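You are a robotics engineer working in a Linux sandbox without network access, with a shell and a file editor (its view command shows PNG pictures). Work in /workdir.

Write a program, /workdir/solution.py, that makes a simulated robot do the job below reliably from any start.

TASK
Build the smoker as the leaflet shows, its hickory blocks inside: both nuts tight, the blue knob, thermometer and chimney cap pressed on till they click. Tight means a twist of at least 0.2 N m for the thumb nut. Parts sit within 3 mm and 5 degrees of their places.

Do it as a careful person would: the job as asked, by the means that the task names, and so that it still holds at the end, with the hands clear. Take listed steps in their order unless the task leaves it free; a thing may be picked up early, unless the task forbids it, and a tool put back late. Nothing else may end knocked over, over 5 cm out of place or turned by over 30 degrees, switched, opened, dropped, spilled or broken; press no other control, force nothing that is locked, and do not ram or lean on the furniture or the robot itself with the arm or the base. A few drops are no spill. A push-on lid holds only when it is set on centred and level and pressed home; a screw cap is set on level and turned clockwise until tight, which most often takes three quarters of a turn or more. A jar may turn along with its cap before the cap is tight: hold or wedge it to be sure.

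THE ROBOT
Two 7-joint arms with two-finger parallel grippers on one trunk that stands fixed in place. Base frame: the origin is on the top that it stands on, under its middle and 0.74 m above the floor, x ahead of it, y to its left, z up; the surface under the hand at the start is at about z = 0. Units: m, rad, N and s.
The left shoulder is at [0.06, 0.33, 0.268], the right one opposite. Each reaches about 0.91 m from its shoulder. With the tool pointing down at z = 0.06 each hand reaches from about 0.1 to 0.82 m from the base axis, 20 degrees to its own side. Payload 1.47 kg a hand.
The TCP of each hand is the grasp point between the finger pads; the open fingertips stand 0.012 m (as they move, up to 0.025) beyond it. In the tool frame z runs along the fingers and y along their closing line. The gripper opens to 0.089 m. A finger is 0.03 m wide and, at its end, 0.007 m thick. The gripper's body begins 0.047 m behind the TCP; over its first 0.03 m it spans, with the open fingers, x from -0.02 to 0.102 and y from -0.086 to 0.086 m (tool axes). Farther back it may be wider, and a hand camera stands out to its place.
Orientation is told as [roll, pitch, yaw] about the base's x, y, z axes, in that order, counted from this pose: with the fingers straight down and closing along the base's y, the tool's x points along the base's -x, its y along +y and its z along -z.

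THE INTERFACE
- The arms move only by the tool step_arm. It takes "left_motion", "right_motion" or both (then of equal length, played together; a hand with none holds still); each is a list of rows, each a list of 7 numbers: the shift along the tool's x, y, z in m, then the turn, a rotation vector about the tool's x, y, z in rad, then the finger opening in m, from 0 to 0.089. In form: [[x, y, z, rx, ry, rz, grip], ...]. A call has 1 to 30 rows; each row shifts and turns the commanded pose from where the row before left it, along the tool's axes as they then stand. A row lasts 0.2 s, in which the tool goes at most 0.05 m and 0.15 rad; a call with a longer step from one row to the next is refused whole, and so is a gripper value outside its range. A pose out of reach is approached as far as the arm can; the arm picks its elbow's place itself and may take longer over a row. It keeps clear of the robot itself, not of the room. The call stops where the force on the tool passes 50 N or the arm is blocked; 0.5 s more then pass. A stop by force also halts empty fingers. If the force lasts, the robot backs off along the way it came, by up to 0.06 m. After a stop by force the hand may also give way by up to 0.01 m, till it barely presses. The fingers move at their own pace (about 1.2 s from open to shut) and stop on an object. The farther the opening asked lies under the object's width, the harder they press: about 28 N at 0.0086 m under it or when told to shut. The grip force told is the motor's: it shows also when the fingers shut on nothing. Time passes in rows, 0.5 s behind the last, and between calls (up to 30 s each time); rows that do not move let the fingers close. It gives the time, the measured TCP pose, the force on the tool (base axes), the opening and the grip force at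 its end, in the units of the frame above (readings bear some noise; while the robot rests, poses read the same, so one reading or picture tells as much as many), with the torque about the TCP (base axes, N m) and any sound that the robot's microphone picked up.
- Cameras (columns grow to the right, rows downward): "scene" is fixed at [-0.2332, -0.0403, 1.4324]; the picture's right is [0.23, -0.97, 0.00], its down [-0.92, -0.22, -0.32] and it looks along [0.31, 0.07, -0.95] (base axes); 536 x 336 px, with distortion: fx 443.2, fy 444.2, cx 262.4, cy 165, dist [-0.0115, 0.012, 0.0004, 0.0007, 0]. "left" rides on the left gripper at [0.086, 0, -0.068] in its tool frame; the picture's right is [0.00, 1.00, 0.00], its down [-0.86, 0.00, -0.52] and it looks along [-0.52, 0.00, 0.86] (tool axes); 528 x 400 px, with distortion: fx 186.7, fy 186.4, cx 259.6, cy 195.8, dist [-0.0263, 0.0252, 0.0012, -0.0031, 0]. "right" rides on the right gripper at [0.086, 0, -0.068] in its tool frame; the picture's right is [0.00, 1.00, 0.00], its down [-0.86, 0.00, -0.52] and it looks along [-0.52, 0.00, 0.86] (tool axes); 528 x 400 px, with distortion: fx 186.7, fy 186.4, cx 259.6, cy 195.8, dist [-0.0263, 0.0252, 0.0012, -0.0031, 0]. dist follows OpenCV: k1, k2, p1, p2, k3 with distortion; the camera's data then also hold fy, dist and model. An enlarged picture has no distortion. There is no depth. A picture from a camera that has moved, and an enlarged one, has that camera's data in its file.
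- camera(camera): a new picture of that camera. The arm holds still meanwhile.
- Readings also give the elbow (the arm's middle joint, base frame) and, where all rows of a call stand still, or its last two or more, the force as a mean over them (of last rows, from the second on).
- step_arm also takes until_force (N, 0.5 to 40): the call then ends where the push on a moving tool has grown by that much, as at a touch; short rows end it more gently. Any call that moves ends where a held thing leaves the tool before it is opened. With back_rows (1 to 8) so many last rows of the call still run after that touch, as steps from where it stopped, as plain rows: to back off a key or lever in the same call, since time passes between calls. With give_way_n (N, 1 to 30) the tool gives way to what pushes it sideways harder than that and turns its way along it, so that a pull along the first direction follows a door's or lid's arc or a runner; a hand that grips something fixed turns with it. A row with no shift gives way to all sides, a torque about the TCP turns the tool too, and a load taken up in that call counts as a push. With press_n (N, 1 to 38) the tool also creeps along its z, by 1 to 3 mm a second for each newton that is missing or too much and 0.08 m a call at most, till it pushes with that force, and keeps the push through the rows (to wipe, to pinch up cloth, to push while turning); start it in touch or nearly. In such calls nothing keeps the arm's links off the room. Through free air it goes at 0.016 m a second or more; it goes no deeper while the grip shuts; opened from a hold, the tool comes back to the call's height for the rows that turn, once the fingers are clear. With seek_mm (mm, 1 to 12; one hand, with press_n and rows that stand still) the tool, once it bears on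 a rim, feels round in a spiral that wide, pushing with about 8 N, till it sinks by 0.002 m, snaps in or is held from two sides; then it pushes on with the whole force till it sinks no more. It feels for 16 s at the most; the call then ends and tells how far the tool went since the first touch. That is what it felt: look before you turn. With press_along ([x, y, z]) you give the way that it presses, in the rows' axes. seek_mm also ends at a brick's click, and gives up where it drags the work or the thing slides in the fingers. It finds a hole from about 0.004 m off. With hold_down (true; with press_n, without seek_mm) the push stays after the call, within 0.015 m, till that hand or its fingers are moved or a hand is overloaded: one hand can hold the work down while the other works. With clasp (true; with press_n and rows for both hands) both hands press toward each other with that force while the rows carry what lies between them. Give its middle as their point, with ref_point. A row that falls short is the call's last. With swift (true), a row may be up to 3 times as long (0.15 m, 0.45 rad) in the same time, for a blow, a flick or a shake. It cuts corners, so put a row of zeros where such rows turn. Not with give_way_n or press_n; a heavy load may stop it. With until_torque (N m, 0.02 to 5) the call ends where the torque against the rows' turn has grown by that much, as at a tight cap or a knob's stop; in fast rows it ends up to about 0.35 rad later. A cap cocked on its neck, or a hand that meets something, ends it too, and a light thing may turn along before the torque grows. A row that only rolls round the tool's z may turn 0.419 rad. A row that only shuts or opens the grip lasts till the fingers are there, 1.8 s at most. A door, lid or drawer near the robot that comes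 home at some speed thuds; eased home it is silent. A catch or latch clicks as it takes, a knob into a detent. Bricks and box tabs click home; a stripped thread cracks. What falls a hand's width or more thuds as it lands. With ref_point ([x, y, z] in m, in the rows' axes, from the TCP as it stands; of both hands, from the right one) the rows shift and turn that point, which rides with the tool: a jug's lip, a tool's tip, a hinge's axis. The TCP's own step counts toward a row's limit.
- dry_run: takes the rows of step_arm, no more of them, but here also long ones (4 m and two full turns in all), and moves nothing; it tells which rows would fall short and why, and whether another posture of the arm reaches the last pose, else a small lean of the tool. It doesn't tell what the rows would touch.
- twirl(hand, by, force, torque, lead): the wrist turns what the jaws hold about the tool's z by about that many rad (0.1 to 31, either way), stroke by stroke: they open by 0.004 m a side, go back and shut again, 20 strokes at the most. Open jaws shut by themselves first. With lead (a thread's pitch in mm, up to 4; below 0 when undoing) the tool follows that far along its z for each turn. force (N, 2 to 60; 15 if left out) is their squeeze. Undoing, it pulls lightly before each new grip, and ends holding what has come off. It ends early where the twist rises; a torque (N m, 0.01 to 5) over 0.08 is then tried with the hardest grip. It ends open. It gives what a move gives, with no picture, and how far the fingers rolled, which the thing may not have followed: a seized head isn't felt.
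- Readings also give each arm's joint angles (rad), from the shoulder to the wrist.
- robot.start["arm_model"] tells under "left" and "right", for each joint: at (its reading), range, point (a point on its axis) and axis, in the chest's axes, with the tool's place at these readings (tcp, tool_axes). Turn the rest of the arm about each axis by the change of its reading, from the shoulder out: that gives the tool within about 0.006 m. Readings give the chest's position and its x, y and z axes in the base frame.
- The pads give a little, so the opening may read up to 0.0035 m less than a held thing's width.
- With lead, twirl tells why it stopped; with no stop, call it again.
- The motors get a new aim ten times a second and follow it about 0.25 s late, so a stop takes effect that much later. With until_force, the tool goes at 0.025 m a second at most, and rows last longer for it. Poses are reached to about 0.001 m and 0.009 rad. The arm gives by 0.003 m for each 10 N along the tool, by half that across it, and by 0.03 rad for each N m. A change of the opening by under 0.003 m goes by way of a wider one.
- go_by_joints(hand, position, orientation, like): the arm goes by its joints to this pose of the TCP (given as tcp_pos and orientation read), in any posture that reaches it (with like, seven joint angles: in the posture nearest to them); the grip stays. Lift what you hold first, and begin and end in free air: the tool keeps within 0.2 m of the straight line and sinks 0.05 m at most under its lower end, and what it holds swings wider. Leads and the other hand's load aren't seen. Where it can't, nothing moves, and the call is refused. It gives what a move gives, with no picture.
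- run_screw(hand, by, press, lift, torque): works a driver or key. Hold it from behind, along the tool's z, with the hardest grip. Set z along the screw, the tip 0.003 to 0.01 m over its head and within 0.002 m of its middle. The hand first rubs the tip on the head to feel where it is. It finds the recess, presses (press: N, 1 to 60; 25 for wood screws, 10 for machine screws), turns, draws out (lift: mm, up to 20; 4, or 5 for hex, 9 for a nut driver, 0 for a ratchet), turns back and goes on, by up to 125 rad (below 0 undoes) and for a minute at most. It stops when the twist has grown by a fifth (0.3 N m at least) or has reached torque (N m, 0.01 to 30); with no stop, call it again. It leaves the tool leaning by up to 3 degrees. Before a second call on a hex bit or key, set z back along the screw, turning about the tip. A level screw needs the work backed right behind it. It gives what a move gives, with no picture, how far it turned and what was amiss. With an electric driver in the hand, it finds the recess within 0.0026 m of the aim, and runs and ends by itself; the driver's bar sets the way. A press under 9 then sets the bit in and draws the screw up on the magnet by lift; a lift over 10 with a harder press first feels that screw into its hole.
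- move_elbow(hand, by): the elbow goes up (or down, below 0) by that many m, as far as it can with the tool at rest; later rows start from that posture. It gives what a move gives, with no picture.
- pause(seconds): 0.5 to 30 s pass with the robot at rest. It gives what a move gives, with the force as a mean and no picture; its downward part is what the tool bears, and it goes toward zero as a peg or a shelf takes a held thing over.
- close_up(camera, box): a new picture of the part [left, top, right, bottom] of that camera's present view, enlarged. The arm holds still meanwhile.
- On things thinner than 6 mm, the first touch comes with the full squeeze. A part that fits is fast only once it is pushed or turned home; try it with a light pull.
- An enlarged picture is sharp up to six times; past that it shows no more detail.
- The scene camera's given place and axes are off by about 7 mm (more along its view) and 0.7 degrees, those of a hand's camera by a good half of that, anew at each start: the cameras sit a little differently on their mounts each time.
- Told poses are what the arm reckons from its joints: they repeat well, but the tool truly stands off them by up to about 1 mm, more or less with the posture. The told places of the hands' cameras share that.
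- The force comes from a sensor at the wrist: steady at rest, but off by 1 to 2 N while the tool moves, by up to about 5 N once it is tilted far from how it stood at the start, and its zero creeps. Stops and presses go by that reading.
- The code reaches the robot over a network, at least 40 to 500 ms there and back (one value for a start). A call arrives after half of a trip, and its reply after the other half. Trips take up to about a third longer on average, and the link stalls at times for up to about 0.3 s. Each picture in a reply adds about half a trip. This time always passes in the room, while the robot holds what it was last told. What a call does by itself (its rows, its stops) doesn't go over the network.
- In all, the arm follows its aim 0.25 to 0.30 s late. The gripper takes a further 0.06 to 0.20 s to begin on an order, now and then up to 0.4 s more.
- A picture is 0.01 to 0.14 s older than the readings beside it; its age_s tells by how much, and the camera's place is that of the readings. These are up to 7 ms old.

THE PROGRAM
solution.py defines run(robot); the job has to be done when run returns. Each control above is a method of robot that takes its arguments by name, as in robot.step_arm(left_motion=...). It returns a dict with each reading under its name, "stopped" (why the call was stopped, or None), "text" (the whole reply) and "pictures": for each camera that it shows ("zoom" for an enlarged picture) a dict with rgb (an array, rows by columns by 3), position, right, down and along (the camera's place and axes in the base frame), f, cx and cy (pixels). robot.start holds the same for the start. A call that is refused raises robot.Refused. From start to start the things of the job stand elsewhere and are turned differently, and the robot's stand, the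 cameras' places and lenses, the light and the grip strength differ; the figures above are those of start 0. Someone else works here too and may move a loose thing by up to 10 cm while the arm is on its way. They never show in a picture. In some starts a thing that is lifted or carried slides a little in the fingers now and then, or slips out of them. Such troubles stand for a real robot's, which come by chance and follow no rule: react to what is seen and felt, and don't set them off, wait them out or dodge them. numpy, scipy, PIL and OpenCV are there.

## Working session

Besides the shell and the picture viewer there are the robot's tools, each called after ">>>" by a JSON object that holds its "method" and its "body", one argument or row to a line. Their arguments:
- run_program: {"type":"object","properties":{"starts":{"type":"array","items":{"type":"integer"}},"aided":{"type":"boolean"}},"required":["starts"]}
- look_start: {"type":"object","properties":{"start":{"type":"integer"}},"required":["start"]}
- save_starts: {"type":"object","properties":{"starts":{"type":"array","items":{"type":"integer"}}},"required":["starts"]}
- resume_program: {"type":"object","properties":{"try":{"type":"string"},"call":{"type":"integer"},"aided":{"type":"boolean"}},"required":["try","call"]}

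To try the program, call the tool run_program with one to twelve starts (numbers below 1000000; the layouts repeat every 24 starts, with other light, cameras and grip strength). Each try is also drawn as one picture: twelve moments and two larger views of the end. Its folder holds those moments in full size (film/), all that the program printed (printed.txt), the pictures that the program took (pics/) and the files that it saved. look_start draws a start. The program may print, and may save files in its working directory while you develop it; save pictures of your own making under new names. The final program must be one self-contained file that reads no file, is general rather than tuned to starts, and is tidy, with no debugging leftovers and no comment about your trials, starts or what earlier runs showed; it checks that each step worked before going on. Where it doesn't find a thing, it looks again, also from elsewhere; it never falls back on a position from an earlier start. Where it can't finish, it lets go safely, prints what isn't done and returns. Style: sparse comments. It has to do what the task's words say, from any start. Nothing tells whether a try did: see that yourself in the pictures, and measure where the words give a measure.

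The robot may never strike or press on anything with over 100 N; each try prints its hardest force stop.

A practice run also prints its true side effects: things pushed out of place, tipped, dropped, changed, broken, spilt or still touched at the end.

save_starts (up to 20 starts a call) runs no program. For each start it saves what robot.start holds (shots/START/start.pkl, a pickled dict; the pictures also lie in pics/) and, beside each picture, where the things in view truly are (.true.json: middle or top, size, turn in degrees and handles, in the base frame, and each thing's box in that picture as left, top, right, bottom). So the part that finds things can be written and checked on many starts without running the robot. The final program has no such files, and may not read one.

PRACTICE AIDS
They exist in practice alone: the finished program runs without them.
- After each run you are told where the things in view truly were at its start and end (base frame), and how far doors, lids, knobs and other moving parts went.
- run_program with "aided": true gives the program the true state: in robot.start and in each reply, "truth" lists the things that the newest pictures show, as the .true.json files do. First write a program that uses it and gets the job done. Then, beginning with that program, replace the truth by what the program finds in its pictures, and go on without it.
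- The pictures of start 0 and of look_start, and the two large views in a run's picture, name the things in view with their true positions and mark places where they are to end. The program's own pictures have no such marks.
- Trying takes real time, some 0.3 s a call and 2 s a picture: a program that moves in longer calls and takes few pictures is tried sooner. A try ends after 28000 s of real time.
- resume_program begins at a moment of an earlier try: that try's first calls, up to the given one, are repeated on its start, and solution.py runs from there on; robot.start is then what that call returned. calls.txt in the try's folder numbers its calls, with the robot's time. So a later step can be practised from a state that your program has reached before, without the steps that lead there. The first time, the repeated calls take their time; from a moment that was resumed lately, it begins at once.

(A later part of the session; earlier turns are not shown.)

View /tmp/b.png

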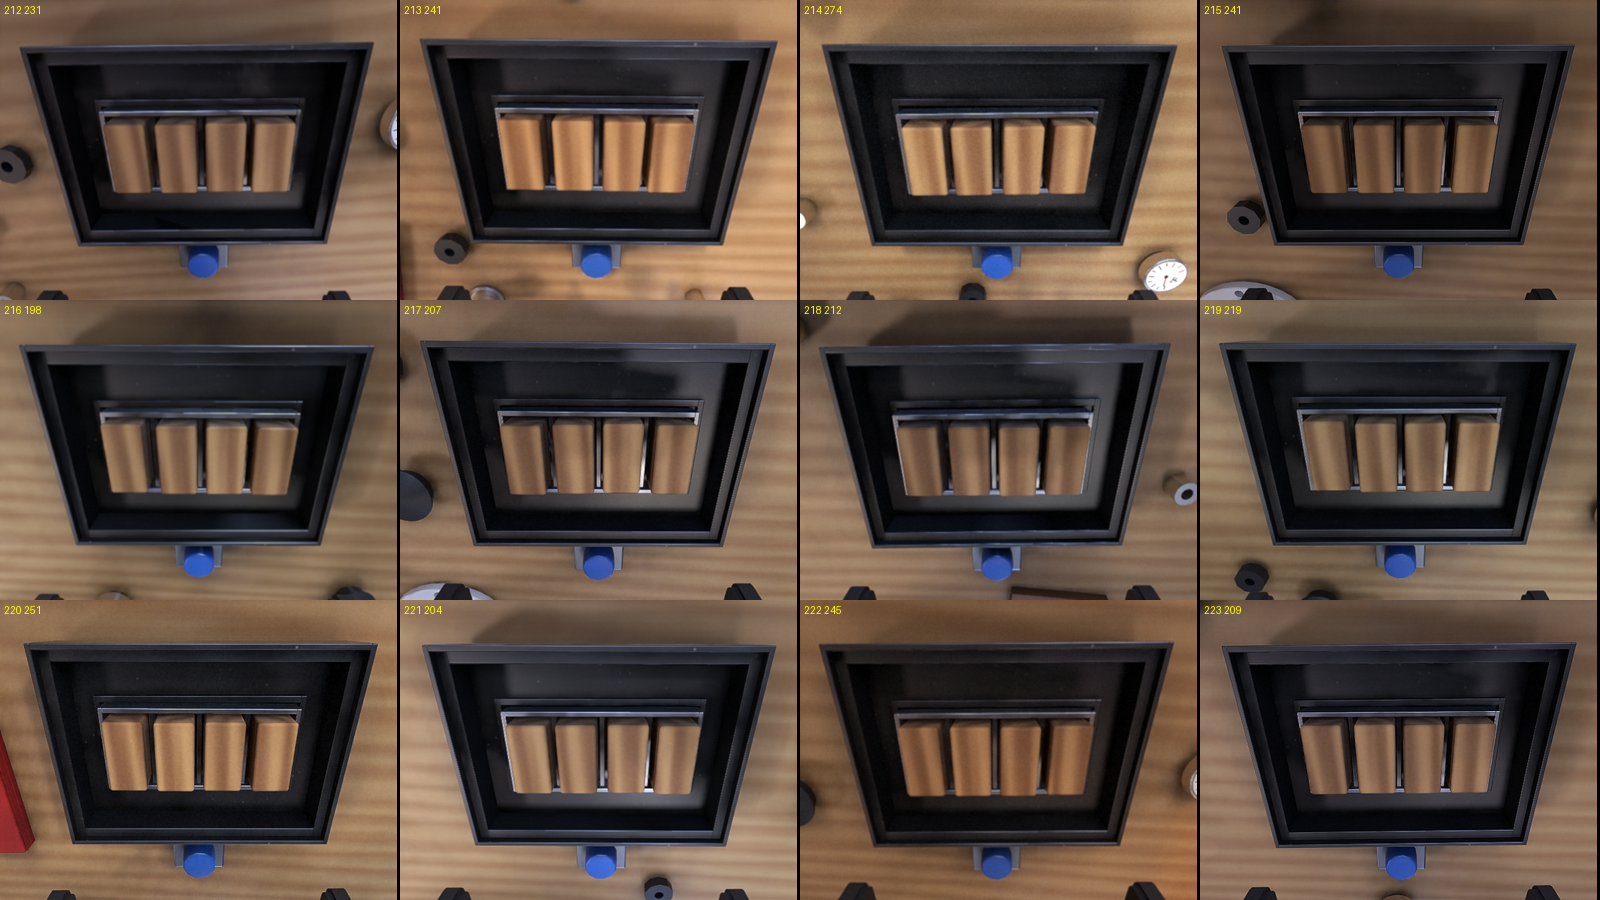

